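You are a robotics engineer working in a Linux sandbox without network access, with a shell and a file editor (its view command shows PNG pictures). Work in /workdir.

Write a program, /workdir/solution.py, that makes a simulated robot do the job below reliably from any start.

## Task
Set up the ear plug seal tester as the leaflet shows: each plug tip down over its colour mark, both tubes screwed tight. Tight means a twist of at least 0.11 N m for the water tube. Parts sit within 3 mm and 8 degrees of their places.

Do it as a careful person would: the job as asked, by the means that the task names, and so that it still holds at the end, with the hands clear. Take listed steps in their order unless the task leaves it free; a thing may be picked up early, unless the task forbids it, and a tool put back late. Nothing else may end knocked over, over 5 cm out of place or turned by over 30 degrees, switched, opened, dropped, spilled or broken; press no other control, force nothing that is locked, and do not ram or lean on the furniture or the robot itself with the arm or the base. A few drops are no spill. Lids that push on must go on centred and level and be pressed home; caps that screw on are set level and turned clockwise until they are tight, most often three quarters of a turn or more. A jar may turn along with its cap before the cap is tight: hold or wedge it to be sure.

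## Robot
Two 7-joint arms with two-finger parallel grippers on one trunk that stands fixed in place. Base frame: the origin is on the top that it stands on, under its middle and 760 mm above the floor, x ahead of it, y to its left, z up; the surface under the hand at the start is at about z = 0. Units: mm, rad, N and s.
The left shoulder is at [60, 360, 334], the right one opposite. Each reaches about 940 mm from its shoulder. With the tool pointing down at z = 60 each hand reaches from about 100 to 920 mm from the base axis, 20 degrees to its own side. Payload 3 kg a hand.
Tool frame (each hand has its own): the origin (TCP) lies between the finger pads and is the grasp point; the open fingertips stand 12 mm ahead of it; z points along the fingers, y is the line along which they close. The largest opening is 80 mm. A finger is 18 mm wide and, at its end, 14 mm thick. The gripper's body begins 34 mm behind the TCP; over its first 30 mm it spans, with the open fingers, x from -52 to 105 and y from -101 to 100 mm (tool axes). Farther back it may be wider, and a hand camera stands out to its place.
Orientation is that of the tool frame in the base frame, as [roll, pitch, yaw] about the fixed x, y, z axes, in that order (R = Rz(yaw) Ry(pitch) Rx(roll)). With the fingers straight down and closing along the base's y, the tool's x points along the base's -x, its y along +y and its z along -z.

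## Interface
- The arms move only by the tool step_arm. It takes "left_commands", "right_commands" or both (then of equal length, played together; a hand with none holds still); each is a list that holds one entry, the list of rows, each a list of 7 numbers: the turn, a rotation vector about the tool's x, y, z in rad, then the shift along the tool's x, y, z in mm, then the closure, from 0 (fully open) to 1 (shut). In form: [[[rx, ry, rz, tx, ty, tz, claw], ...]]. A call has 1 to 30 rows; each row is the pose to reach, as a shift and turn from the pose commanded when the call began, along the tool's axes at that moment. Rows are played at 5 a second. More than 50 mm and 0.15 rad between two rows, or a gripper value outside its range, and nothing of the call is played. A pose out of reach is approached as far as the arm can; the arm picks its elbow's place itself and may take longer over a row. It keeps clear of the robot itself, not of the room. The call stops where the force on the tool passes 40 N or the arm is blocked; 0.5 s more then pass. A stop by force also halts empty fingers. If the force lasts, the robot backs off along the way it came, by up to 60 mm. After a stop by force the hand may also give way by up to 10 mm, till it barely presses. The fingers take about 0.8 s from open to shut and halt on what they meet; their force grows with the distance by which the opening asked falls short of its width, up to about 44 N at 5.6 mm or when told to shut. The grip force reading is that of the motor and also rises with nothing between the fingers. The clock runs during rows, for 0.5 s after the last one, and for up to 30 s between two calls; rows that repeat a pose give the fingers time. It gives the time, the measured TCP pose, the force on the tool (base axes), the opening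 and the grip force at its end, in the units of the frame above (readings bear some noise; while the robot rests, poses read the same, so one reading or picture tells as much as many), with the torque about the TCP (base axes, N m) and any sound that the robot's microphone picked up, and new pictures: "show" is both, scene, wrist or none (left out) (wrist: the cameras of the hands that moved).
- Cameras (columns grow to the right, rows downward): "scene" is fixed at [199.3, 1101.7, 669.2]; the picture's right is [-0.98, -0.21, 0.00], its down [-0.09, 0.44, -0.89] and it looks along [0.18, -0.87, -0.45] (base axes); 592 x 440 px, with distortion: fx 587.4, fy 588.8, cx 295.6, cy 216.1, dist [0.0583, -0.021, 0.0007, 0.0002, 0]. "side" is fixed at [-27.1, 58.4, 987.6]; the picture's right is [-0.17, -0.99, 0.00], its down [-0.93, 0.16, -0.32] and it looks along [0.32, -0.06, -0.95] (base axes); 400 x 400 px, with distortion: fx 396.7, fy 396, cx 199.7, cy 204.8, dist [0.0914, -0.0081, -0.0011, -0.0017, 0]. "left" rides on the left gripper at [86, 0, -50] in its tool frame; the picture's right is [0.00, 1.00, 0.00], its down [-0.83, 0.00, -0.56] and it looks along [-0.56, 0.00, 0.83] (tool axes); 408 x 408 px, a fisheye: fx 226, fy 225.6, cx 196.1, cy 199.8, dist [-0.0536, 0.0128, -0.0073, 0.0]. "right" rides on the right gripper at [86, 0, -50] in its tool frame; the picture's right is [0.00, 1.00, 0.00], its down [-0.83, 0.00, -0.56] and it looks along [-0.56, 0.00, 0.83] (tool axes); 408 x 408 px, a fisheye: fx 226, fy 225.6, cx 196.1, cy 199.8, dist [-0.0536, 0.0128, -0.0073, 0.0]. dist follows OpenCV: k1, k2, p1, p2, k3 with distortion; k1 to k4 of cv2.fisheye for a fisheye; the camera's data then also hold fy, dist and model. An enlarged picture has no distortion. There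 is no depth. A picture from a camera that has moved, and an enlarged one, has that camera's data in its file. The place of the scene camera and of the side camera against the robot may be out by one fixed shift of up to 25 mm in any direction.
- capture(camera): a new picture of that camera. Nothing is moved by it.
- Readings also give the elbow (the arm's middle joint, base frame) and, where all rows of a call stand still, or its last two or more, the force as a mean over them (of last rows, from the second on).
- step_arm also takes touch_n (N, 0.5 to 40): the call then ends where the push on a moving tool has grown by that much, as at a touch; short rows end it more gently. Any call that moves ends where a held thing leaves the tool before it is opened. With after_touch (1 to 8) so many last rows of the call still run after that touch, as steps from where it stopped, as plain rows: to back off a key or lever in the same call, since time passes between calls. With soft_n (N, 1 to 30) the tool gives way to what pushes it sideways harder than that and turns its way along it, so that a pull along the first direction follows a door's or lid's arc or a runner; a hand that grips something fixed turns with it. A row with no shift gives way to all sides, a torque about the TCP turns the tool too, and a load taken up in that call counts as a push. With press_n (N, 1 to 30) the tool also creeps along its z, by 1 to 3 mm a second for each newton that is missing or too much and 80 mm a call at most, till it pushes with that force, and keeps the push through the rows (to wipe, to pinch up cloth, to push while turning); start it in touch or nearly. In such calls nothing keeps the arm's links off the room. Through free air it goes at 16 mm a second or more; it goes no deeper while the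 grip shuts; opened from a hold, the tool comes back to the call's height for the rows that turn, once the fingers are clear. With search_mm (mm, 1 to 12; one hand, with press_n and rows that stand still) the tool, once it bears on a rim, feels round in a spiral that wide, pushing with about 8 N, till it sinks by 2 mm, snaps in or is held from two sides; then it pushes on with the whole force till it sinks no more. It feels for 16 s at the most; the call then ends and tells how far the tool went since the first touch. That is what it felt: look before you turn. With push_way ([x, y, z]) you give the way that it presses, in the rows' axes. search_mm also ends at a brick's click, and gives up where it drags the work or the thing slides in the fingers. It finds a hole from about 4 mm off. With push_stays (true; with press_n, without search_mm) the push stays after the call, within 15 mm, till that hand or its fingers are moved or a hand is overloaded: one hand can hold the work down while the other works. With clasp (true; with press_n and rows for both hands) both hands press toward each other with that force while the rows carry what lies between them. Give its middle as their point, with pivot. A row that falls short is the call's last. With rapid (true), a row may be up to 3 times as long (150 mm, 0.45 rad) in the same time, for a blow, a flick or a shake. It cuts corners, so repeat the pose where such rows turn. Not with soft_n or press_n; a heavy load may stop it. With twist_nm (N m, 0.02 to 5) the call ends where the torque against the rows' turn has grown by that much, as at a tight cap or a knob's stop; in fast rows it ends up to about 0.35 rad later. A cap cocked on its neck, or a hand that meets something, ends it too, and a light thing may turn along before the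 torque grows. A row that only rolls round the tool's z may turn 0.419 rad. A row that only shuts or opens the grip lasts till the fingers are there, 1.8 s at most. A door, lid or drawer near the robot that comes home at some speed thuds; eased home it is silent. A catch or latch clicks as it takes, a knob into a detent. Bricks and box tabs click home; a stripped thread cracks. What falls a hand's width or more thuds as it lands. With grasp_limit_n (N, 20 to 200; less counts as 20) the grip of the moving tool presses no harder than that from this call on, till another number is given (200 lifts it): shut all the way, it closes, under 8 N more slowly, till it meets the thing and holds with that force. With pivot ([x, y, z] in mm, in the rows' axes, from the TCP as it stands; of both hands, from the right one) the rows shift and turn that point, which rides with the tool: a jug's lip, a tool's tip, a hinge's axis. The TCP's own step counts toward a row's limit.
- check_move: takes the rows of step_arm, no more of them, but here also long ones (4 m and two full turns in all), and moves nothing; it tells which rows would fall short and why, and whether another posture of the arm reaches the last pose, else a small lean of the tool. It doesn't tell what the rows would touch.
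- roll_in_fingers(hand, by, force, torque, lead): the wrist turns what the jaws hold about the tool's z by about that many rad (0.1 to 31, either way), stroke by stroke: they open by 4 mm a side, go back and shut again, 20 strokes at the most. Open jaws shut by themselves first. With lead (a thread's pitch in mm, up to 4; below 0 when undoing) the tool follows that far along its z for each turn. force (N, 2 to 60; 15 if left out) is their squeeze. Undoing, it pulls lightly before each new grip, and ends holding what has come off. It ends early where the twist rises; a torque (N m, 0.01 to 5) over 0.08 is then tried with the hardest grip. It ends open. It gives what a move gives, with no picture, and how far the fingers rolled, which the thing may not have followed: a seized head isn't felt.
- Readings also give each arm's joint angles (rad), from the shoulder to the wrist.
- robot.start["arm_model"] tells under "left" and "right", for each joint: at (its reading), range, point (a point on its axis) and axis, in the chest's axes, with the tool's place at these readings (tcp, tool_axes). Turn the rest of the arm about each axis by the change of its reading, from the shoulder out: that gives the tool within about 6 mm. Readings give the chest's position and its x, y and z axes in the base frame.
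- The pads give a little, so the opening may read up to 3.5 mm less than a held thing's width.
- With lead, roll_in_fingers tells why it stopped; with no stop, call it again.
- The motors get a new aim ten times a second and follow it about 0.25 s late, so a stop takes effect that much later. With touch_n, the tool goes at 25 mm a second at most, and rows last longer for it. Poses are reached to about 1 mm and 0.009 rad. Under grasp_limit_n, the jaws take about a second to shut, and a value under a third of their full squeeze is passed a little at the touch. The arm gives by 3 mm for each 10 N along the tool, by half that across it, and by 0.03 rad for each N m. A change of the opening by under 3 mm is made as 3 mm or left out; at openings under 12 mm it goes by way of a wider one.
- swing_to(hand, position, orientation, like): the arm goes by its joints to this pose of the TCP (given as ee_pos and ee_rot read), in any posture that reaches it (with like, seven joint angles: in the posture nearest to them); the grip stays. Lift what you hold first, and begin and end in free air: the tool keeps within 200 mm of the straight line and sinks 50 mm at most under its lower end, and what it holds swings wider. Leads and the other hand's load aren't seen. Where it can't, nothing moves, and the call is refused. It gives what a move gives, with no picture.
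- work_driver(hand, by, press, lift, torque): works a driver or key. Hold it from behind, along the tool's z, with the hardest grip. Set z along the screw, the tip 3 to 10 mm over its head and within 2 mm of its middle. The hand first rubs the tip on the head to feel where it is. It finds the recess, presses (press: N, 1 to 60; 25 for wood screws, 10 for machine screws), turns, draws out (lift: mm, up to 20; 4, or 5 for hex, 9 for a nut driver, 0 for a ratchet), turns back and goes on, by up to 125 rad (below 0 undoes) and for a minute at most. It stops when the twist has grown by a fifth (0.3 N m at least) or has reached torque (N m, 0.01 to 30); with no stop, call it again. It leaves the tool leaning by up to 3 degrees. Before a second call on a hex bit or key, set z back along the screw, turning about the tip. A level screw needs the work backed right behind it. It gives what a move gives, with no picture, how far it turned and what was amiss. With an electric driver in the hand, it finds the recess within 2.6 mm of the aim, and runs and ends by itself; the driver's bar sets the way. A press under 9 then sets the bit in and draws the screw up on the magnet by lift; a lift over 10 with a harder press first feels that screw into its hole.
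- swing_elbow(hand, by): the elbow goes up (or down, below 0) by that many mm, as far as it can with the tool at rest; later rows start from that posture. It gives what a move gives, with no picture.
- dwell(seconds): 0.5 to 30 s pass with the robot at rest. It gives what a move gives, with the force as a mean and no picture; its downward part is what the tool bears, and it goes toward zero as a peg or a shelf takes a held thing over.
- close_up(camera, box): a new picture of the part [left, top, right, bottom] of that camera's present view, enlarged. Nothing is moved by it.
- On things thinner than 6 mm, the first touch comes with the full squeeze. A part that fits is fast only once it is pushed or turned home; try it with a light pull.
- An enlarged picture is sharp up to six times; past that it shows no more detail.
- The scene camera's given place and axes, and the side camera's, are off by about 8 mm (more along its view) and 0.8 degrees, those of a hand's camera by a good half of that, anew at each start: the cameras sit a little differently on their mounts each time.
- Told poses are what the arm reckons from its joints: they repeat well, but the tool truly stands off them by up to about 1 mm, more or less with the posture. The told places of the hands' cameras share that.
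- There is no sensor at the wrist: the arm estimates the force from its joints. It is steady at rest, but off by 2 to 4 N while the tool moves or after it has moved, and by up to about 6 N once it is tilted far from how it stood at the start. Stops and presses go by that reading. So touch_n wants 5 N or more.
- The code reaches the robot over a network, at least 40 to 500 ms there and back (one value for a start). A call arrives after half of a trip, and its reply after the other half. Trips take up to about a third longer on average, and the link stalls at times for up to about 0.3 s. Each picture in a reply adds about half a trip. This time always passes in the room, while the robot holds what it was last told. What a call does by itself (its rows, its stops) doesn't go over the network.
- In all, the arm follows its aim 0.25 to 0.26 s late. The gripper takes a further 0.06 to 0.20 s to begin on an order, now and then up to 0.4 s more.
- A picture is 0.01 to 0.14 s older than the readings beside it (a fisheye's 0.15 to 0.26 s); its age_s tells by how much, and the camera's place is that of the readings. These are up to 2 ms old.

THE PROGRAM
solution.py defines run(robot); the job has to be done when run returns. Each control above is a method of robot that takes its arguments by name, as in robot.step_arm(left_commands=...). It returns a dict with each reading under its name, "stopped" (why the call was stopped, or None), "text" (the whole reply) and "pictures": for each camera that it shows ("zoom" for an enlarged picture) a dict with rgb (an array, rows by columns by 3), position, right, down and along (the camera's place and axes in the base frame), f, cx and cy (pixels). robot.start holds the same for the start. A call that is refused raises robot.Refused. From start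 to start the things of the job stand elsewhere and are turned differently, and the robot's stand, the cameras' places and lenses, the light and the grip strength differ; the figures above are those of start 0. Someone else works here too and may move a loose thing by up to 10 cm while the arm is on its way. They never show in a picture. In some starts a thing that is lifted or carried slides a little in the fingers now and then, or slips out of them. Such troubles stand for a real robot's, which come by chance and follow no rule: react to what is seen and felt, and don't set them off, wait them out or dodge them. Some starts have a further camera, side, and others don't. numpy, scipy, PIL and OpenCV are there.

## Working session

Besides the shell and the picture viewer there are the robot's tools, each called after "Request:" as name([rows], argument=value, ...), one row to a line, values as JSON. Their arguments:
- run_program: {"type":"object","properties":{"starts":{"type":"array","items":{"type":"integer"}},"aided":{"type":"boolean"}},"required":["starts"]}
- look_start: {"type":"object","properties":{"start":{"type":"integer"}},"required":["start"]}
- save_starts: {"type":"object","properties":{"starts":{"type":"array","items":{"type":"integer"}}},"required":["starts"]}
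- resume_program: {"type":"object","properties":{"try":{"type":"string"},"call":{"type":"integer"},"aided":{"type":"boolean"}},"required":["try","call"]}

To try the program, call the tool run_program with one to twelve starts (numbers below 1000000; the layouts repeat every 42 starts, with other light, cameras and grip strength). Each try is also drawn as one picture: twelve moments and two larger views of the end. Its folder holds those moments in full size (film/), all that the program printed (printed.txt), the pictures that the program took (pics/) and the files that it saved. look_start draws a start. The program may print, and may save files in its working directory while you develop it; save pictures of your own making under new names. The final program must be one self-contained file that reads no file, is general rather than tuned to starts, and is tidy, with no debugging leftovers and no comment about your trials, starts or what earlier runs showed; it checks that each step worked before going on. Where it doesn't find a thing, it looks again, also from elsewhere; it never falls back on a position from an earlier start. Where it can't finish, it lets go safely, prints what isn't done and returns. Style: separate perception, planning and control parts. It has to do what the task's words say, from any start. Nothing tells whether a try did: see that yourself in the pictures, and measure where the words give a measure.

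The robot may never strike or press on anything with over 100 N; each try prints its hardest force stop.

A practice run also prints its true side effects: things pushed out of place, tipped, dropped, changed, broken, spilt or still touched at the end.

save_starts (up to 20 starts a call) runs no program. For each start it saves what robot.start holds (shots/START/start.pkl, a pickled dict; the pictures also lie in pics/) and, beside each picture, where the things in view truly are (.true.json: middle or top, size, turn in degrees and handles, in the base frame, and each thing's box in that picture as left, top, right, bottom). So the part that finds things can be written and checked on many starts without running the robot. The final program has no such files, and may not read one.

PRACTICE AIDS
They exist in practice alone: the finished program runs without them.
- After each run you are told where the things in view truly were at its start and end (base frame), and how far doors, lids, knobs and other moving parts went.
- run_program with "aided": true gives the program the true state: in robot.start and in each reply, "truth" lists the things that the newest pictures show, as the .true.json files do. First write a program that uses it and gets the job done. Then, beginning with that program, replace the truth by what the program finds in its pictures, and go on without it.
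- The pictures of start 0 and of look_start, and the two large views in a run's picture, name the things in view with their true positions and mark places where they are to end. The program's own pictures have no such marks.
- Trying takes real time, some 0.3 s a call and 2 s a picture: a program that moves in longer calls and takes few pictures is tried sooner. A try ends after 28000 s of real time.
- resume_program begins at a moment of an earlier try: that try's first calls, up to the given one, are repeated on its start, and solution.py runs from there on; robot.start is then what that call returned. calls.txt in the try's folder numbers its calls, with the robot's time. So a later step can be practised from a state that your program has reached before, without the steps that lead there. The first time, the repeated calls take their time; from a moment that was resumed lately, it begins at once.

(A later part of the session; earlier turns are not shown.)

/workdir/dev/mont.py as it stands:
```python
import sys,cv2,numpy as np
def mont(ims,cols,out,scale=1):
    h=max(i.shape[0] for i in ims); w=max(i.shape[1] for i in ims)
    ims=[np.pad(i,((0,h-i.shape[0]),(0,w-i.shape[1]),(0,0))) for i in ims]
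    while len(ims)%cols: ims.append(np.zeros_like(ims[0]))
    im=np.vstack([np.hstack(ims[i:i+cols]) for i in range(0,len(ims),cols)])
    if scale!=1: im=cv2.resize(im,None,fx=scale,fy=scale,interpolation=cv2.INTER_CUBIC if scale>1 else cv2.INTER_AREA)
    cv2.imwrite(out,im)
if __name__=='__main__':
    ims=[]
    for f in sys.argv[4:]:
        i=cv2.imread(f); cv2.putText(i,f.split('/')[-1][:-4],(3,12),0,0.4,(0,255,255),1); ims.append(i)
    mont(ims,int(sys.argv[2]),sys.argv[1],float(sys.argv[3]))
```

View /workdir/tmp/a.png

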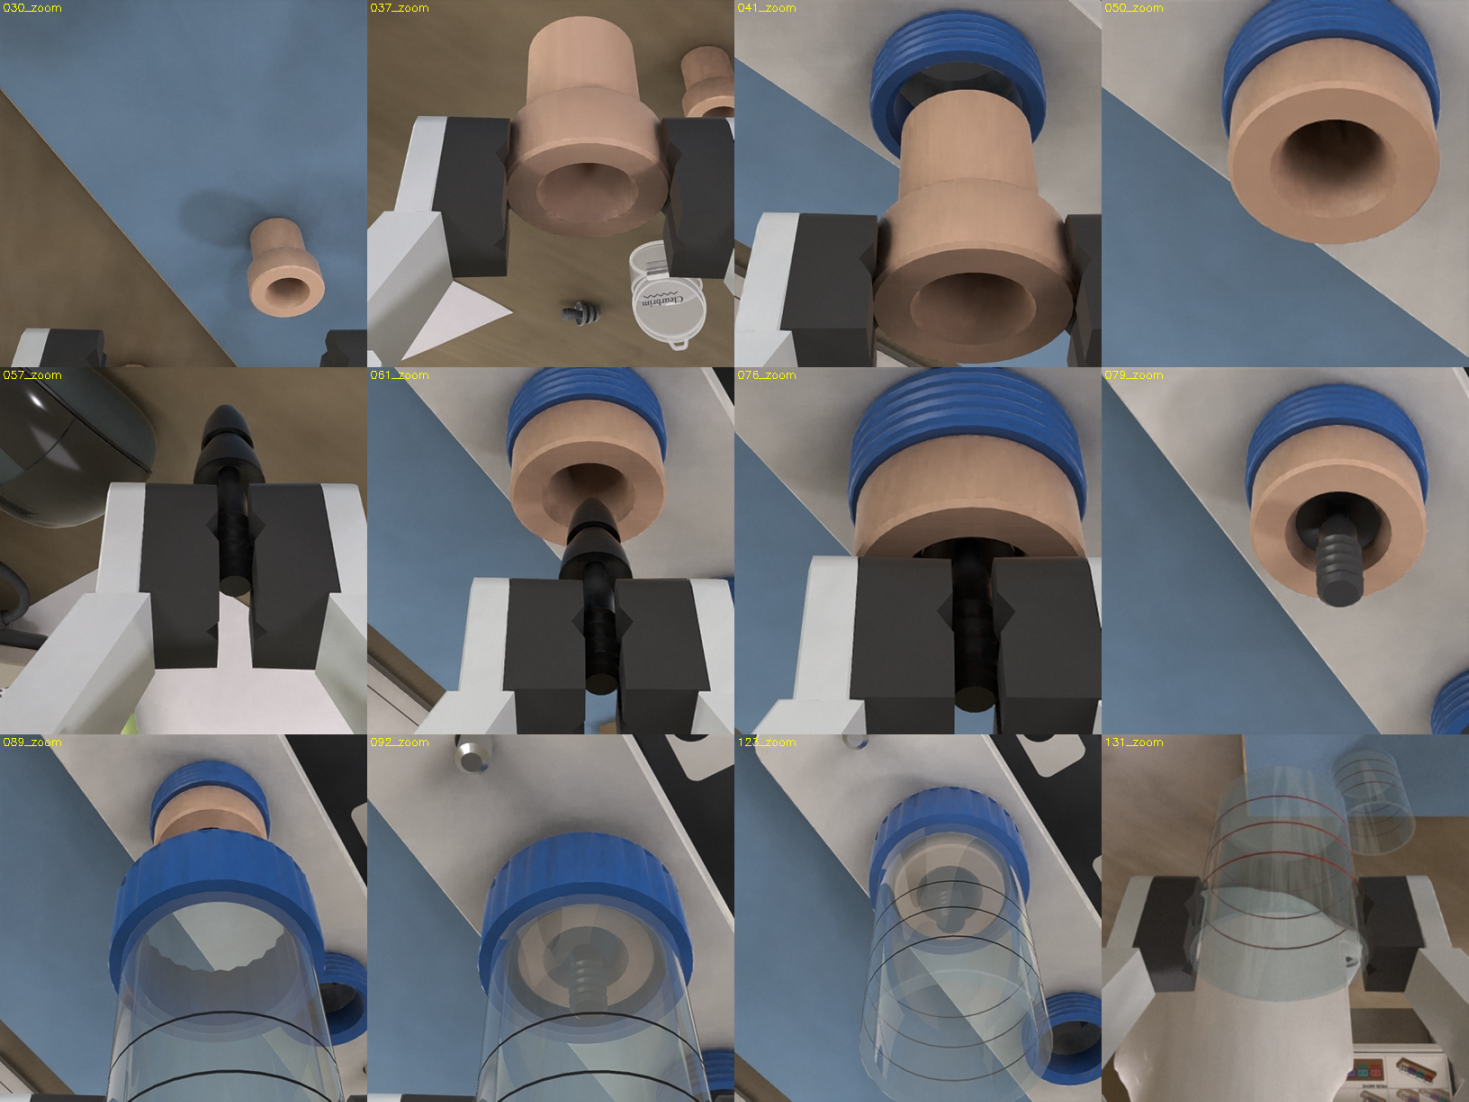

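```bash
cd /workdir; ls; ls dev dev/src runs; cat dev/src/00_head.py dev/src/10_curves.py dev/src/20_edges.py
```

```text
dev
pics
runs
shots
solution.py
start0
tmp
dev:
base_ctl.py
cal0.py
cam.py
exp_ctl.py
lib.py
meas1.py
meas2.py
mkexp.sh
mont.py
ov.py
src
truth.py

dev/src:
00_head.py
10_curves.py
20_edges.py
40_kin.py

runs:
004_start3
005_start17
006_start1
007_start1
008_start1
009_start1
010_start1
"""Sets up the ear plug seal tester: cups, deck, ear canals, plugs and water tubes, in that order.

Units are mm, rad, N and s. A pose is a 4 x 4 matrix in the base frame unless it is named otherwise.
"""
import heapq
import itertools
from dataclasses import dataclass, field

import cv2
import numpy as np
from scipy.optimize import least_squares
from scipy.spatial.transform import Rotation

# ======================================================================================
# Geometry
# ======================================================================================

X, Y, Z = np.eye(3)


def norm(v):
    return np.linalg.norm(v, axis=-1)


def unit(v):
    return v / np.maximum(norm(v), 1e-12)[..., None]


def turn(axis, angle, centre=(0.0, 0.0, 0.0)):
    """The pose (or poses, for many angles) that turns about an axis through a centre."""
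    angle = np.asarray(angle, float)[..., None, None]
    cross = np.cross(np.eye(3), axis)
    out = np.tile(np.eye(4), angle.shape[:-2] + (1, 1))
    out[..., :3, :3] += np.sin(angle) * cross + (1 - np.cos(angle)) * (cross @ cross)
    out[..., :3, 3] = centre - out[..., :3, :3] @ centre
    return out


def shift(offset):
    offset = np.asarray(offset, float)
    out = np.tile(np.eye(4), offset.shape[:-1] + (1, 1))
    out[..., :3, 3] = offset
    return out


def from_step(step):
    """The pose given by a rotation vector and a shift, six numbers in all."""
    out = shift(step[3:6])
    out[:3, :3] = cv2.Rodrigues(np.array(step[:3], float))[0]
    return out


def to_step(pose):
    return np.r_[Rotation.from_matrix(pose[:3, :3]).as_rotvec(), pose[:3, 3]]


def inverse(pose):
    return np.linalg.inv(pose)


def apply(pose, points):
    """Points (n, 3) carried by a pose, or by each of many poses."""
    return points @ np.swapaxes(pose[..., :3, :3], -1, -2) + pose[..., None, :3, 3]


def spot(pose, point=(0.0, 0.0, 0.0)):
    """Where one point of a posed frame lies."""
    return pose[..., :3, :3] @ np.asarray(point, float) + pose[..., :3, 3]


def angle_between(a, b):
    return np.arccos(np.clip(np.sum(unit(a) * unit(b), -1), -1, 1))


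def swing(a, b, centre=(0.0, 0.0, 0.0)):
    """The least turn that takes direction a to direction b."""
    axis = np.cross(a, b)
    if norm(axis) < 1e-9:
        axis = np.cross(a, X if abs(a[0]) < 0.9 else Y)
    return turn(unit(axis), angle_between(a, b), centre)


def along(origin, axis):
    """A pose at an origin whose z is the given axis."""
    return shift(origin) @ swing(Z, unit(np.asarray(axis, float)))


def heading(angle):
    return np.stack([np.cos(angle), np.sin(angle), np.zeros_like(angle, float)], -1)


def around(count):
    return np.linspace(-np.pi, np.pi, count, endpoint=False)


DOWN = turn(Y, np.pi)


def circle(radius, z, centre=(0.0, 0.0), count=36):
    """Points and tangents of a level circle."""
    out = heading(around(count))
    return np.array([*centre, z]) + radius * out, np.cross(Z, out)


def line(a, b, spacing):
    a, b = np.array(a, float), np.array(b, float)
    count = max(1, round(norm(b - a) / spacing))
    return a + (np.arange(count)[:, None] + 0.5) / count * (b - a), np.tile(unit(b - a), (count, 1))


def oblong(half, corner, z, spacing, centre=(0.0, 0.0)):
    """The straight sides of a level rectangle with rounded corners."""
    (hx, hy), middle = half, np.array([*centre, z])
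    ends = [([s * hx, corner - hy, 0], [s * hx, hy - corner, 0]) for s in (-1, 1)]
    ends += [([corner - hx, s * hy, 0], [hx - corner, s * hy, 0]) for s in (-1, 1)]
    return joined([line(middle + a, middle + b, spacing) for a, b in ends])


def flanks(low, high, eye, spacing, centre=(0.0, 0.0)):
    """The two outlines of a cone's wall between two (z, radius) pairs, as seen from the eye."""
    (z0, r0), (z1, r1), middle = low, high, np.array([*centre, 0.0])
    offset = eye - middle
    cosine = (r0 + (r1 - r0) * (eye[2] - z0) / (z1 - z0)) / max(np.hypot(*offset[:2]), 1e-6)
    if abs(cosine) >= 1:
        return np.zeros((0, 3)), np.zeros((0, 3))
    sides = heading(np.arctan2(offset[1], offset[0]) + np.array([-1, 1]) * np.arccos(cosine))
    return joined([line(middle + r0 * s + z0 * Z, middle + r1 * s + z1 * Z, spacing) for s in sides])


def joined(curves):
    return tuple(np.concatenate(column) for column in zip(*curves))


# ======================================================================================
# Perception
# ======================================================================================

MOUNT = shift([86.2, 0, -50.2]) @ turn(Y, -0.598) @ turn(Z, np.pi / 2)
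ORIENTATIONS = 12


def sample(image, uv):
    flat = uv.reshape(len(uv), -1, 2).astype(np.float32)
    return cv2.remap(image, flat, None, cv2.INTER_LINEAR).reshape(uv.shape[:-1] + image.shape[2:])


class Picture:
    """A picture without distortion, its camera's pose, and the solids that may hide things in it."""

    def __init__(self, rgb, pose, focal, centre, blinds=()):
        self.rgb, self.pose, self.focal = rgb.astype(np.float32), pose, focal
        self.centre, self.blinds = np.asarray(centre, float), list(blinds)
        self.size = np.array(rgb.shape[1::-1])
        self._slopes = {}

    @property
    def eye(self):
        return spot(self.pose)

    def project(self, points):
        local = (points - self.eye) @ self.pose[:3, :3]
        return self.centre + self.focal * local[..., :2] / np.maximum(local[..., 2:], 1.0)

    def on_level(self, uv, height):
        """The points at a height that are seen at the given pixels."""
        flat = (np.asarray(uv, float) - self.centre) / self.focal
        ray = flat @ self.pose[:3, :2].T + self.pose[:3, 2]
        return self.eye + ray * ((height - self.eye[2]) / np.minimum(ray[..., 2:], -1e-3))

    def scale(self, point):
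        """Pixels to a millimetre at a point."""
        return self.focal / max((point - self.eye) @ self.pose[:3, 2], 1.0)

    def shows(self, points):
        uv = self.project(points)
        seen = ((uv > 2) & (uv < self.size - 3)).all(-1)
        for blind in self.blinds:
            seen &= ~blind.cuts(self.eye, points)
        return seen

    def normals(self, points, tangents):
        run = unit(self.project(points + 0.05 * tangents) - self.project(points))
        return run[:, ::-1] * [1, -1]

    def slopes(self, blur):
        """Colour gradients along columns and rows, in units of the picture's grain."""
        if blur not in self._slopes:
            smooth = cv2.GaussianBlur(np.sqrt(self.rgb + 10), (0, 0), blur)
            dx, dy = (cv2.Sobel(smooth, cv2.CV_32F, i, 1 - i, scale=1 / 8) for i in (1, 0))
            size = norm(np.dstack([dx, dy]))
            grain = np.percentile(size[size > 0], 30) + 0.002
            self._slopes[blur] = dx / grain, dy / grain
        return self._slopes[blur]

    def match(self, points, tangents, reach):
        """For points on a model's edges: the nearest strong image edges, their normals and weights."""
        uv, normal = self.project(points), self.normals(points, tangents)
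        steps = np.arange(-np.ceil(reach) - 1, np.ceil(reach) + 1.1, 0.5)
        dx, dy = (sample(g, uv[:, None] + steps[:, None] * normal[:, None]) for g in self.slopes(1.0))
        nx, ny = normal.T[:, :, None, None]
        across, astray = norm(dx * nx + dy * ny), norm(dy * nx - dx * ny)
        strength = np.maximum(across - 1.5 * astray - 0.7, 0)[:, 1:-1]
        before, here, after = across[:, :-2], across[:, 1:-1], across[:, 2:]
        merit = np.log1p(strength) * (here >= before) * (here > after) * np.exp(-0.7 * (steps[1:-1] / reach) ** 2)
        best = np.arange(len(uv)), merit.argmax(1)
        peak = 0.25 * (after - before)[best] / np.maximum((2 * here - before - after)[best], 1e-6)
        weight = (strength / (strength + 2.5))[best] * (merit[best] > 0)
        return uv + (steps[1:-1][best[1]] + np.clip(peak, -0.5, 0.5))[:, None] * normal, normal, weight


def seen_edges(shape, pose, picture):
    """Points and tangents, in the shape's frame, of the edges that a picture should show."""
    points, tangents = shape.edges(spot(inverse(pose), picture.eye))
    seen = picture.shows(apply(pose, points))
    return points[seen], tangents[seen]


def edge_errors(shape, pose, picture, reach):
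    """Matches a shape's edges; returns the weights and a function that gives a pose's pixel errors."""
    points, tangents = seen_edges(shape, pose, picture)
    if not len(points):
        return np.zeros(0), lambda other: np.zeros(0)
    target, normal, weight = picture.match(apply(pose, points), tangents @ pose[:3, :3].T, reach)
    return weight, lambda other: np.sum((picture.project(apply(other, points)) - target) * normal, 1)


def robust_solve(errors, weights, priors, start, tolerance):
    """Gauss-Newton steps on weighted pixel errors, with outliers faded out, and on plain priors."""
    values = np.array(start, float)
    jacobian = None
    for _ in range(5):
        residual = np.r_[errors(values), priors(values)]
        if jacobian is None:
            jacobian = np.stack([(np.r_[errors(values + d), priors(values + d)] - residual) / 1e-4
                                 for d in 1e-4 * np.eye(len(values))], 1)
        trust = np.ones(len(residual))
        trust[:len(weights)] = weights / (1 + (residual[:len(weights)] / tolerance) ** 2) ** 2
        normal = jacobian.T @ (jacobian * trust[:, None]) + 1e-6 * np.eye(len(values))
        values -= np.linalg.solve(normal, jacobian.T @ (trust * residual))
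    return values
```

```bash
cd /workdir; cat dev/src/40_kin.py; cat dev/exp_ctl.py; cat dev/mkexp.sh dev/lib.py dev/truth.py
```

```text
# ======================================================================================
# Planning
# ======================================================================================

class Solid:
    """A box, or with `rounded` an upright cylinder, grown by `pad` on all sides."""

    def __init__(self, pose, half, rounded=False, pad=0.0, spacing=11.0):
        self.pose, self.half = pose, np.asarray(half, float)
        self.rounded, self.pad, self.spacing = rounded, pad, spacing

    def moved(self, pose):
        return Solid(pose @ self.pose, self.half, self.rounded, self.pad, self.spacing)

    def distance(self, points):
        local = np.abs((points - self.pose[:3, 3]) @ self.pose[:3, :3])
        if self.rounded:
            beyond = [np.hypot(local[..., 0], local[..., 1]) - self.half[0], local[..., 2] - self.half[2]]
        else:
            beyond = [local[..., i] - self.half[i] for i in range(3)]
        outside = np.sqrt(sum(np.maximum(b, 0) ** 2 for b in beyond))
        return outside + np.minimum(np.maximum.reduce(beyond), 0) - self.pad

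    def points(self):
        """Points along a box's edges, or over a cylinder's wall."""
        marks = [np.linspace(-h, h, int(np.ceil(2 * h / self.spacing)) + 1) for h in self.half]
        if self.rounded:
            ring = self.half[0] * heading(around(max(8, 3 * len(marks[0]))))
            return apply(self.pose, np.concatenate([ring + z * Z for z in marks[2]]))
        grid = np.stack(np.meshgrid(*marks), -1).reshape(-1, 3)
        return apply(self.pose, grid[np.isclose(np.abs(grid), self.half).sum(1) >= 2])


def block(x, y, z, **options):
    """The box that spans the given ranges."""
    span = np.sort(np.array([x, y, z], float))
    return Solid(shift(span.mean(1)), np.ptp(span, axis=1) / 2, **options)


def drum(radius, z, centre=(0.0, 0.0), **options):
    return Solid(shift([*centre, np.mean(z)]), [radius, radius, np.ptp(z) / 2], True, **options)


def hand_solids(gap):
    """The gripper in its tool frame: fingers, body, side box, camera and its stalk."""
    solids = []
    for side in (-1, 1):
        solids.append(block((-9, 9), side * (gap / 2 + np.array([0, 14])), (-10, 12), spacing=6))
        solids.append(block((-10.5, 10.5), side * (gap / 2 + np.array([7, 24])), (-35, -8)))
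    return solids + [
        block((-22, 22), (-102, 102), (-150, -34), spacing=24),
        block((-53, -22), (-18, 18), (-84, -35), spacing=18),
        Solid(shift([88, 0, -67]) @ turn(Y, -0.6), [15, 15, 14], spacing=15),
        block((22, 80), (-8, 8), (-100, -66), spacing=35)]


def room_solids(stand):
    """Keep-out zones: the robot's own mast, and the furnishings round the tester stand."""
    laptop = turn(Z, 0.45)
    furnishings = [
        Solid(shift([247, 135, 124]) @ turn(Y, 0.524), [2, 222, 153], pad=3),
        block((255, 365), (-87, 357), (-9, 135)),
        Solid(shift([180, -401, 8]) @ turn(Z, 0.68), [40, 21, 9], pad=9),
        Solid(shift([316, -590, 36]) @ laptop, [125, 170, 45], pad=5),
        Solid(shift([206, -640, 155]) @ laptop, [25, 170, 165], pad=10),
        block((-90, 130), (-650, -535), (-9, 410), pad=10),
        block((-104, 116), (-710, -505), (-9, 31)),
        block((-67, 9), (428, 540), (-9, 33), pad=2),
        block((-85, 27), (446, 522), (-9, 33), pad=2),
        drum(24, (-9, 32), (361, -136))]
    mast = [block((-65, 62), (-50, 50), (0, 105)), block((-190, 5), (-35, 35), (0, 950), pad=10)]
    return [s.moved(stand) for s in furnishings] + mast


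class Space:
    """The solids that one arm has to keep clear of; the table top at z = 0 is always among them."""

    def __init__(self, solids):
        self.solids = solids

    def near(self, points, reach):
        """Those solids that may lie within reach of some of the points."""
        flat = points.reshape(-1, 3)
        cells = np.unique(np.round(flat / 40), axis=0) * 40 if len(flat) > 400 else flat
        return [s for s in self.solids if s.distance(cells).min() < reach + 35]

    def distance(self, points, solids=None):
        out = points[..., 2].copy()
        for solid in self.solids if solids is None else solids:
            np.minimum(out, solid.distance(points), out=out)
        return out

    def clearance(self, body, poses, enough=40.0):
        """How far solids that ride on a frame stay from everything, at each pose of that frame."""
        out = np.full(len(poses), enough)
        back = inverse(poses)
        for piece in body:
            alive = np.flatnonzero(out > -8)
            if not len(alive):
                break
            near = self.near(spot(poses[alive], spot(piece.pose)), norm(piece.half) + enough)
            gaps = [out[alive], self.distance(apply(poses[alive], piece.points()), near).min(1)]
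            small = [s.points() for s in near if not s.pad and np.sort(s.half)[1] < 30]
            if small:
                gaps.append(piece.distance(apply(back[alive], np.concatenate(small))).min(1))
            out[alive] = np.minimum.reduce(gaps)
        return out


def signed_angle(axis, a, b):
    return np.arctan2(np.cross(a, b) @ axis, np.sum(a * b, -1) - (a @ axis) * (b @ axis))


def two_turns(first, second, a, b, branch):
    """Angles about two square axes, the second applied first, that take direction a to b."""
    a, b = np.broadcast_arrays(unit(a), unit(b))
    u, v = b @ first, a @ second
    rest = 1 - u * u - v * v
    w = branch * np.sqrt(np.where(rest > 0, rest, np.nan))
    between = np.stack([u, v, w], -1) @ np.array([first, second, np.cross(first, second)])
    return signed_angle(first, between, b), signed_angle(second, a, between)


class Chain:
    """One arm's kinematics and the balls that cover its links."""

    def __init__(self, model, chest):
        self.at, self.limits = np.array(model["at"]), np.array(model["range"])
        self.points = apply(chest, np.array(model["point"]))
        self.axes = unit(np.array(model["axis"]) @ chest[:3, :3].T)
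        tool = shift(model["tcp"])
        tool[:3, :3] = Rotation.from_matrix(np.array(model["tool_axes"]).T).as_matrix()
        self.tool_at = chest @ tool
        shoulder, _, upper, elbow, wrist, _, last = self.points
        forearm = self.axes[4] * np.sign(self.axes[4] @ (wrist - elbow))
        balls = [(2, shoulder + f * (upper - shoulder), 62) for f in (0.35, 0.6, 0.85)]
        balls += [(3, elbow + d * self.axes[3], 62) for d in (-50, 50)]
        balls += [(4, wrist - d * forearm, 60) for d in (290, 220, 0)]
        balls += [(4, wrist - d * forearm + 75 * self.axes[5], 52) for d in (150, 75, 0)]
        balls += [(5, last + d * self.tool_at[:3, 2], 52) for d in (-40, 15, 70)]
        self.ball_links, self.ball_centres, self.radii = (np.array(column) for column in zip(*balls))

    def joint(self, index, change):
        return turn(self.axes[index], change, self.points[index])

    def links(self, joints):
        moves = [self.joint(i, joints[..., i] - self.at[i]) for i in range(7)]
        return list(itertools.accumulate(moves, np.matmul))

    def tool(self, joints):
        return self.links(joints)[-1] @ self.tool_at

    def balls(self, joints):
        links = self.links(joints)
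        return np.stack([spot(links[i], c) for i, c in zip(self.ball_links, self.ball_centres)], -2)

    def pedestal(self):
        x, y, z = self.points[0]
        return [drum(76, (0, 145), (x, y), pad=1), block((x - 155, x - 20), (y - 92, y + 92), (0, 100), pad=1),
                drum(66, (0, z), (x, y), pad=1)]

    def solids(self, joints):
        """The moving links, as obstacles for the other arm."""
        shoulder = Solid(shift(self.points[0]), [70, 70, 30], True, pad=62)
        return [shoulder] + [Solid(shift(c), [0, 0, 0], pad=r + 10) for c, r in zip(self.balls(joints), self.radii)]

    def postures(self, pose, last=None):
        """Joint angles that reach a pose, for each of many angles of the last joint."""
        last = np.linspace(*self.limits[6], 64) if last is None else last
        shoulder, elbow, wrist = self.points[[0, 3, 4]]
        rest = pose @ inverse(self.tool_at) @ self.joint(6, self.at[6] - last)
        upper, lower = shoulder - elbow, wrist - elbow
        reach = norm(spot(rest, wrist) - shoulder)
        cosine = (upper @ upper + lower @ lower - reach ** 2) / (2 * norm(upper) * norm(lower))
        bend = signed_angle(self.axes[3], lower, upper)
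        q4 = bend - np.sign(bend) * np.arccos(np.where(np.abs(cosine) < 1, cosine, np.nan))
        found = []
        for wrist_branch, shoulder_branch in itertools.product((-1, 1), repeat=2):
            q5, q6 = two_turns(self.axes[4], self.axes[5], spot(inverse(rest), shoulder) - wrist,
                               spot(self.joint(3, -q4), shoulder) - wrist, wrist_branch)
            ball = (rest @ self.joint(5, -q6) @ self.joint(4, -q5) @ self.joint(3, -q4))[:, :3, :3]
            q1, q2 = two_turns(self.axes[0], self.axes[1], self.axes[2], ball @ self.axes[2], shoulder_branch)
            twist = (self.joint(1, -q2) @ self.joint(0, -q1))[:, :3, :3] @ ball
            q3 = signed_angle(self.axes[2], self.axes[1], twist @ self.axes[1])
            found.append(np.stack([q1, q2, q3, q4, q5, q6, last - self.at[6]], -1) + self.at)
        found = np.concatenate(found)
        found = found[np.isfinite(found).all(1)]
        middle = self.limits.mean(1)
        found = (found - middle + np.pi) % (2 * np.pi) - np.pi + middle
        return found[self.slack(found).min(1) > 0.04]

    def follow(self, joints, pose):
        """The posture that the arm slides into when its tool goes straight to a pose, or None."""
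        for _ in range(40):
            links = np.array(self.links(joints))
            tool = links[-1] @ self.tool_at
            error = np.r_[to_step(pose @ inverse(tool))[:3], (spot(pose) - spot(tool)) / 300]
            if norm(error) < 1e-3:
                return joints if self.slack(joints).min() > 0 else None
            axes = np.einsum("nij,nj->ni", links[:, :3, :3], self.axes)
            arms = spot(tool) - np.einsum("nij,nj->ni", links[:, :3, :3], self.points) - spot(links)
            jacobian = np.c_[axes, np.cross(axes, arms) / 300]
            step = jacobian @ np.linalg.solve(jacobian.T @ jacobian + 1e-3 * np.eye(6), error)
            joints = joints + step * min(1, 0.2 / norm(step))
        return None

    def slack(self, joints):
        """How far each joint is from its end; the stretched elbow counts as an end."""
        low = np.maximum(self.limits[:, 0], [-9, -9, -9, 0.68, -9, -9, -9])
        return np.minimum(joints - low, self.limits[:, 1] - joints)

    def strain(self, joints):
        """Low for postures with the elbow up and all joints far from their ends."""
        near_end = np.maximum(0, 1 - self.slack(joints) / 0.35)
        return 2.0 * (near_end ** 2).sum(-1) + 0.5 * joints[..., 2] ** 2 + 0.15 * joints[..., 4] ** 2


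class Router:
    """Finds clear postures and joint paths for one arm and what rides on its tool."""

    def __init__(self, chain, space, body):
        self.chain, self.space, self.body = chain, space, body

    def link_clearance(self, joints):
        gaps = self.space.distance(self.chain.balls(joints)) - self.chain.radii
        return gaps[..., 1:].min(-1)

    def posture(self, pose, near=None):
        """The easiest clear posture for a pose and its cost, or None."""
        found = self.chain.postures(pose)
        cost = self.chain.strain(found) + (0 if near is None else 0.15 * norm(found - near))
        best = np.argsort(cost)[:12]
        best = best[self.link_clearance(found[best]) > 12]
        return (found[best[0]], cost[best[0]]) if len(best) else None

    def is_clear(self, a, b):
        """Whether the straight joint path keeps a margin that grows with the distance from its ends."""
        joints = np.linspace(a, b, 4 + int(norm(b - a) / 0.04))
        if self.link_clearance(joints)[1:-1].min() < min(10, self.link_clearance(a) - 1):
            return False
        poses = self.chain.tool(joints)
        gaps = self.space.clearance(self.body, poses, 20.0)
        way = np.r_[0, np.cumsum(norm(np.diff(spot(poses), axis=0)))]
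        need = np.minimum(np.minimum(gaps[0] + 0.1 * way, gaps[-1] + 0.1 * (way[-1] - way)) - 3, 14)
        return bool((gaps >= need).all())

    def route(self, start, goal, barred=()):
        """Postures from start to goal with clear straight paths between them, or None."""
        nodes = [start, goal]
        for joints in (start, goal, (start + goal) / 2):
            for rise in (50, 120, 220, 330):
                nodes.append(self.chain.follow(joints, shift(rise * Z) @ self.chain.tool(joints)))
            nodes += [np.array([joints[0] + joints[2], lean, 0, bend, 0, np.pi - bend - lean, joints[6]])
                      for lean, bend in ((-0.6, 2.6), (-0.5, 2.1))]
        nodes = np.array([n for n in nodes if n is not None])
        usable = (self.space.clearance(self.body, self.chain.tool(nodes)) > 16) & (self.chain.slack(nodes).min(1) > 0)
        usable[:2] = True
        nodes = nodes[usable]
        queue, reached = [(0.0, 0.0, [0])], set()
        while queue:
            _, length, path = heapq.heappop(queue)
            here = path[-1]
            if here in reached:
                continue
            if len(path) > 1:
                leg = nodes[path[-2:]]
                if any(np.abs(leg - b).max() < 0.1 for b in barred) or not self.is_clear(*leg):
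                    continue
            if here == 1:
                return nodes[path]
            reached.add(here)
            for other in set(range(len(nodes))) - reached:
                onward = length + 0.2 + norm(nodes[other] - nodes[here])
                heapq.heappush(queue, (onward + norm(goal - nodes[other]), onward, path + [other]))
        return None

import pickle, time
MOUNT=shift([86.2,0,-50.2])@turn(Y,-0.598)@turn(Z,np.pi/2)
LOG=[]
def fproject(p,T,P):
    x,y,z=np.moveaxis(apply(inverse(T),np.atleast_2d(P)),-1,0)
    r=np.hypot(x,y)+1e-9; th=np.arctan2(r,z); k=p['dist']; t2=th*th
    td=th*(1+t2*(k[0]+t2*(k[1]+t2*(k[2]+t2*k[3]))))
    return np.stack([p['f']*x/r*td+p['cx'],p['fy']*y/r*td+p['cy']],-1)
LENS=dict(f=226.,fy=225.6,cx=196.1,cy=199.8,dist=[-0.0536,0.0128,-0.0073,0])
class A:
    last=None
    def __init__(s,robot,h):
        s.robot=robot;s.h=h;A.last=robot.start
        s.chain=Chain(robot.start['arm_model'][h],shift(robot.start['chest position']))
        s.T=s.meas(); s.gap=s.rd('finger_gap'); s.c=1. if s.rd('finger_force')>5 else float(np.clip(1-s.gap/80,0,1)); s.world=[]; s.load=[]
    def rd(s,k): return np.array(A.last[s.h+'_'+k])
    def q(s): return s.rd('joint angles')
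    def meas(s):
        T=shift(s.rd('ee_pos')); T[:3,:3]=Rotation.from_euler('xyz',s.rd('ee_rot')).as_matrix(); return T
    def router(s):
        o=s.other
        sol=s.world+s.chain.pedestal()+o.chain.pedestal()+o.chain.solids(o.q())+[b.moved(o.T) for b in hand_solids(o.gap)]
        return Router(s.chain,Space(sol),hand_solids(s.gap)+s.load)
    def call(s,name,**kw):
        r=getattr(s.robot,name)(**kw)
        if s.h+'_ee_pos' in r: A.last=r
        if 'truth' in r: A.truth=r['truth']
        return r
    def swing(s,T,q=None,v=False):
        R=s.router()
        if q is None:
            q=R.posture(T,s.q())
            if q is None: print('no posture',spot(T)); return False
            q=q[0]
        path=R.route(s.q(),q)
        if path is None: print('no route',spot(T)); return False
        for i,n in enumerate(path[1:]):
            P=T if i==len(path)-2 else s.chain.tool(n); t0=A.last['t']; q0=s.q(); w=time.time()
            try: s.call('swing_to',hand=s.h,position=spot(P).tolist(),orientation=Rotation.from_matrix(P[:3,:3]).as_euler('xyz').tolist(),like=n.tolist())
            except s.robot.Refused as e: print('REFUSED',e,q0,n); return False
            s.T=P
            if v or A.last['stopped'] or np.abs(s.q()-n).max()>0.1: print('swing',A.last['stopped'],'dq %.2f dt %.1f wall %.1f'%(np.abs(n-q0).max(),A.last['t']-t0,time.time()-w),'qerr',np.round(s.q()-n,2),s.err(),s.extra())
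        return True
    def err(s): 
        e=to_step(inverse(s.T)@s.meas()); return np.round(np.r_[e[:3]*1000,e[3:]],1)
    def extra(s): return [l[:90] for l in A.last['text'].split('\n') if not l.startswith(('t:','left_','right_','chest','head')) and 'joints allow' not in l]
    def brief(s): return f"t={A.last['t']} p={s.rd('ee_pos')} e={s.err()[3:]} F={s.rd('wrist_force')} T={s.rd('torque')} gap={s.rd('finger_gap')} gf={s.rd('finger_force')} {s.extra()}"
    def go(s,T=None,gap=None,step=30,astep=0.12,hold=0,v=False,**kw):
        T=s.T if T is None else T
        if gap is not None: s.c=1-gap/80; s.gap=gap
        while True:
            d=to_step(inverse(s.T)@T); n=int(max(1,np.ceil(norm(d[:3])/astep),np.ceil(norm(d[3:])/step))); m=min(n,30-hold)
            rows=[[*map(float,d*i/n),s.c] for i in range(1,m+1)]; rows+=[rows[-1]]*hold
            r=s.call('step_arm',**{s.h+'_commands':[rows]},**kw); s.T=s.T@from_step(d*m/n)
            short='out of reach' in r['text']
            if r['stopped'] or v or short: print('GO',v,s.brief())
            if r['stopped'] or short or 'press_n' in kw or 'soft_n' in kw: s.T=s.meas(); break
            if m==n: break
        if gap is not None: s.gap=float(s.rd('finger_gap'))
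        return r
    def zoom(s,P,tag='',**info):
        uv=fproject(LENS,s.meas()@MOUNT,P); c=(uv.min(0)+uv.max(0))/2; h=np.clip(np.ptp(uv,axis=0).max()/2,34,200); c=np.clip(c,h,408-h)
        r=s.call('close_up',camera=s.h,box=[int(v) for v in (*(c-h),*(c+h))])
        LOG.append(dict(tag=tag,hand=s.h,pic=r['pictures']['zoom'],read={k:v for k,v in A.last.items() if k not in('pictures','arm_model','truth')},truth=r.get('truth'),cmd=s.T.copy(),tool=s.meas(),**info))
    def ball(s,P,r,tag='',**info):
        s.zoom(np.array(P)+r*np.array([[1,0,0],[-1,0,0],[0,1,0],[0,-1,0]])@along(P,P-spot(s.meas()@MOUNT))[:3,:3].T,tag,**info)
    def best(s,poses,costs):
        R=s.router(); poses=np.array(poses); ok=R.space.clearance(R.body,poses)>15; best=None
        for i in np.argsort(costs):
            if best and costs[i]>best[0]: break
            if not ok[i]: continue
            p=R.posture(poses[i],s.q())
            if p and (best is None or p[1]+costs[i]<best[0]): best=(p[1]+costs[i],poses[i],p[0])
        return best
    def park(s):
        sg=1 if s.h=='left' else -1
        T=shift([330,sg*370,400])@DOWN
        if norm(spot(s.T)-spot(T))>5: s.swing(T)
def viewpose(P,dist,yaw,tilt,off=0,roll=0):
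    R=turn(Z,yaw)@DOWN@turn(Y,tilt)@turn(X,roll)
    return shift(np.array(P)-spot(R@MOUNT@turn(X,off),[0,0,dist]))@R
def setup(robot,S=(294,0,9)):
    np.set_printoptions(precision=2,suppress=True,linewidth=200)
    L=A(robot,'left');R=A(robot,'right');L.other=R;R.other=L;A.truth=robot.start.get('truth')
    S=shift(S)
    L.world=R.world=room_solids(S)+[b.moved(S) for b in [block((-89,151),(-350,350),(-9,0)),block((-45,45),(-95,95),(0,12)),drum(7,(0,76),(5,72)),drum(7,(0,76),(5,-72))]]
    return L,R
def dump(): pickle.dump(LOG,open('log.pkl','wb'))
def tr(name): return [[int(v) for v in (*t['centre'],t['yaw'],t['tilt'])] for t in A.truth if t['name']==name]
def topyaw(a,P,ys=None,cost=None,up=60):
    ys=around(24) if ys is None else np.array(ys); R=a.router()
    T=shift(P)@turn(Z,ys)@DOWN; cl=R.space.clearance(hand_solids(a.gap),T)
    b=a.best(shift([0,0,up])@T,np.maximum(0,12-cl)*0.3+(0 if cost is None else cost))
    assert a.swing(b[1],b[2]); return shift([0,0,-up])@b[1]
def up(a,d,**k): return a.go(shift([0,0,d])@a.T,**k)
def pick(a,P,w,name,ys=None,lim=20):
    a.go(gap=w); T=topyaw(a,P,ys); a.go(T,step=15,hold=2); a.go(gap=0,hold=1,grasp_limit_n=lim,v='grip '+name); up(a,90,v='lift'); print(tr(name))
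def inhand(a,r,dz=10): a.ball(spot(a.T,[0,0,dz]),r,'inhand')
cat /workdir/dev/src/00_head.py /workdir/dev/src/40_kin.py /workdir/dev/exp_ctl.py - > /workdir/solution.py
import glob,pickle,os,time,sys
for _f in sorted(glob.glob('/workdir/dev/src/*.py')): exec(compile(open(_f).read(),_f,'exec'))
np.set_printoptions(precision=2,suppress=True,linewidth=170)
from mont import mont
def campose(p):
    T=shift(p['position']); T[:3,:3]=Rotation.from_matrix(np.array([p['right'],p['down'],p['along']]).T).as_matrix(); return T
def draw(pic,items,k=1,txt=''):
    im=cv2.resize(np.clip(pic.rgb[:,:,::-1],0,255).astype(np.uint8),None,fx=k,fy=k,interpolation=cv2.INTER_CUBIC)
    for n,(sh,T) in enumerate(items):
        P,_=seen_edges(sh,T,pic)
        for u in (pic.project(apply(T,P))+0.5)*k-0.5: cv2.circle(im,(int(u[0]*16),int(u[1]*16)),10,(0,255,0),-1,cv2.LINE_AA,4)
    for i,t in enumerate(txt.split('\n')): cv2.putText(im,t,(3,13+14*i),0,0.45,(0,255,255),1,cv2.LINE_AA)
    return im
import json,glob,pickle
def things(s):
    out={}
    for f in glob.glob(f'/workdir/shots/{s}/pics/*.true.json'):
        for t in json.load(open(f))['things']:
            out[(t['name'],tuple(t.get('centre',t.get('top',[]))))]=t
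    return list(out.values())
def start(s): return pickle.load(open(f'/workdir/shots/{s}/start.pkl','rb'))
```

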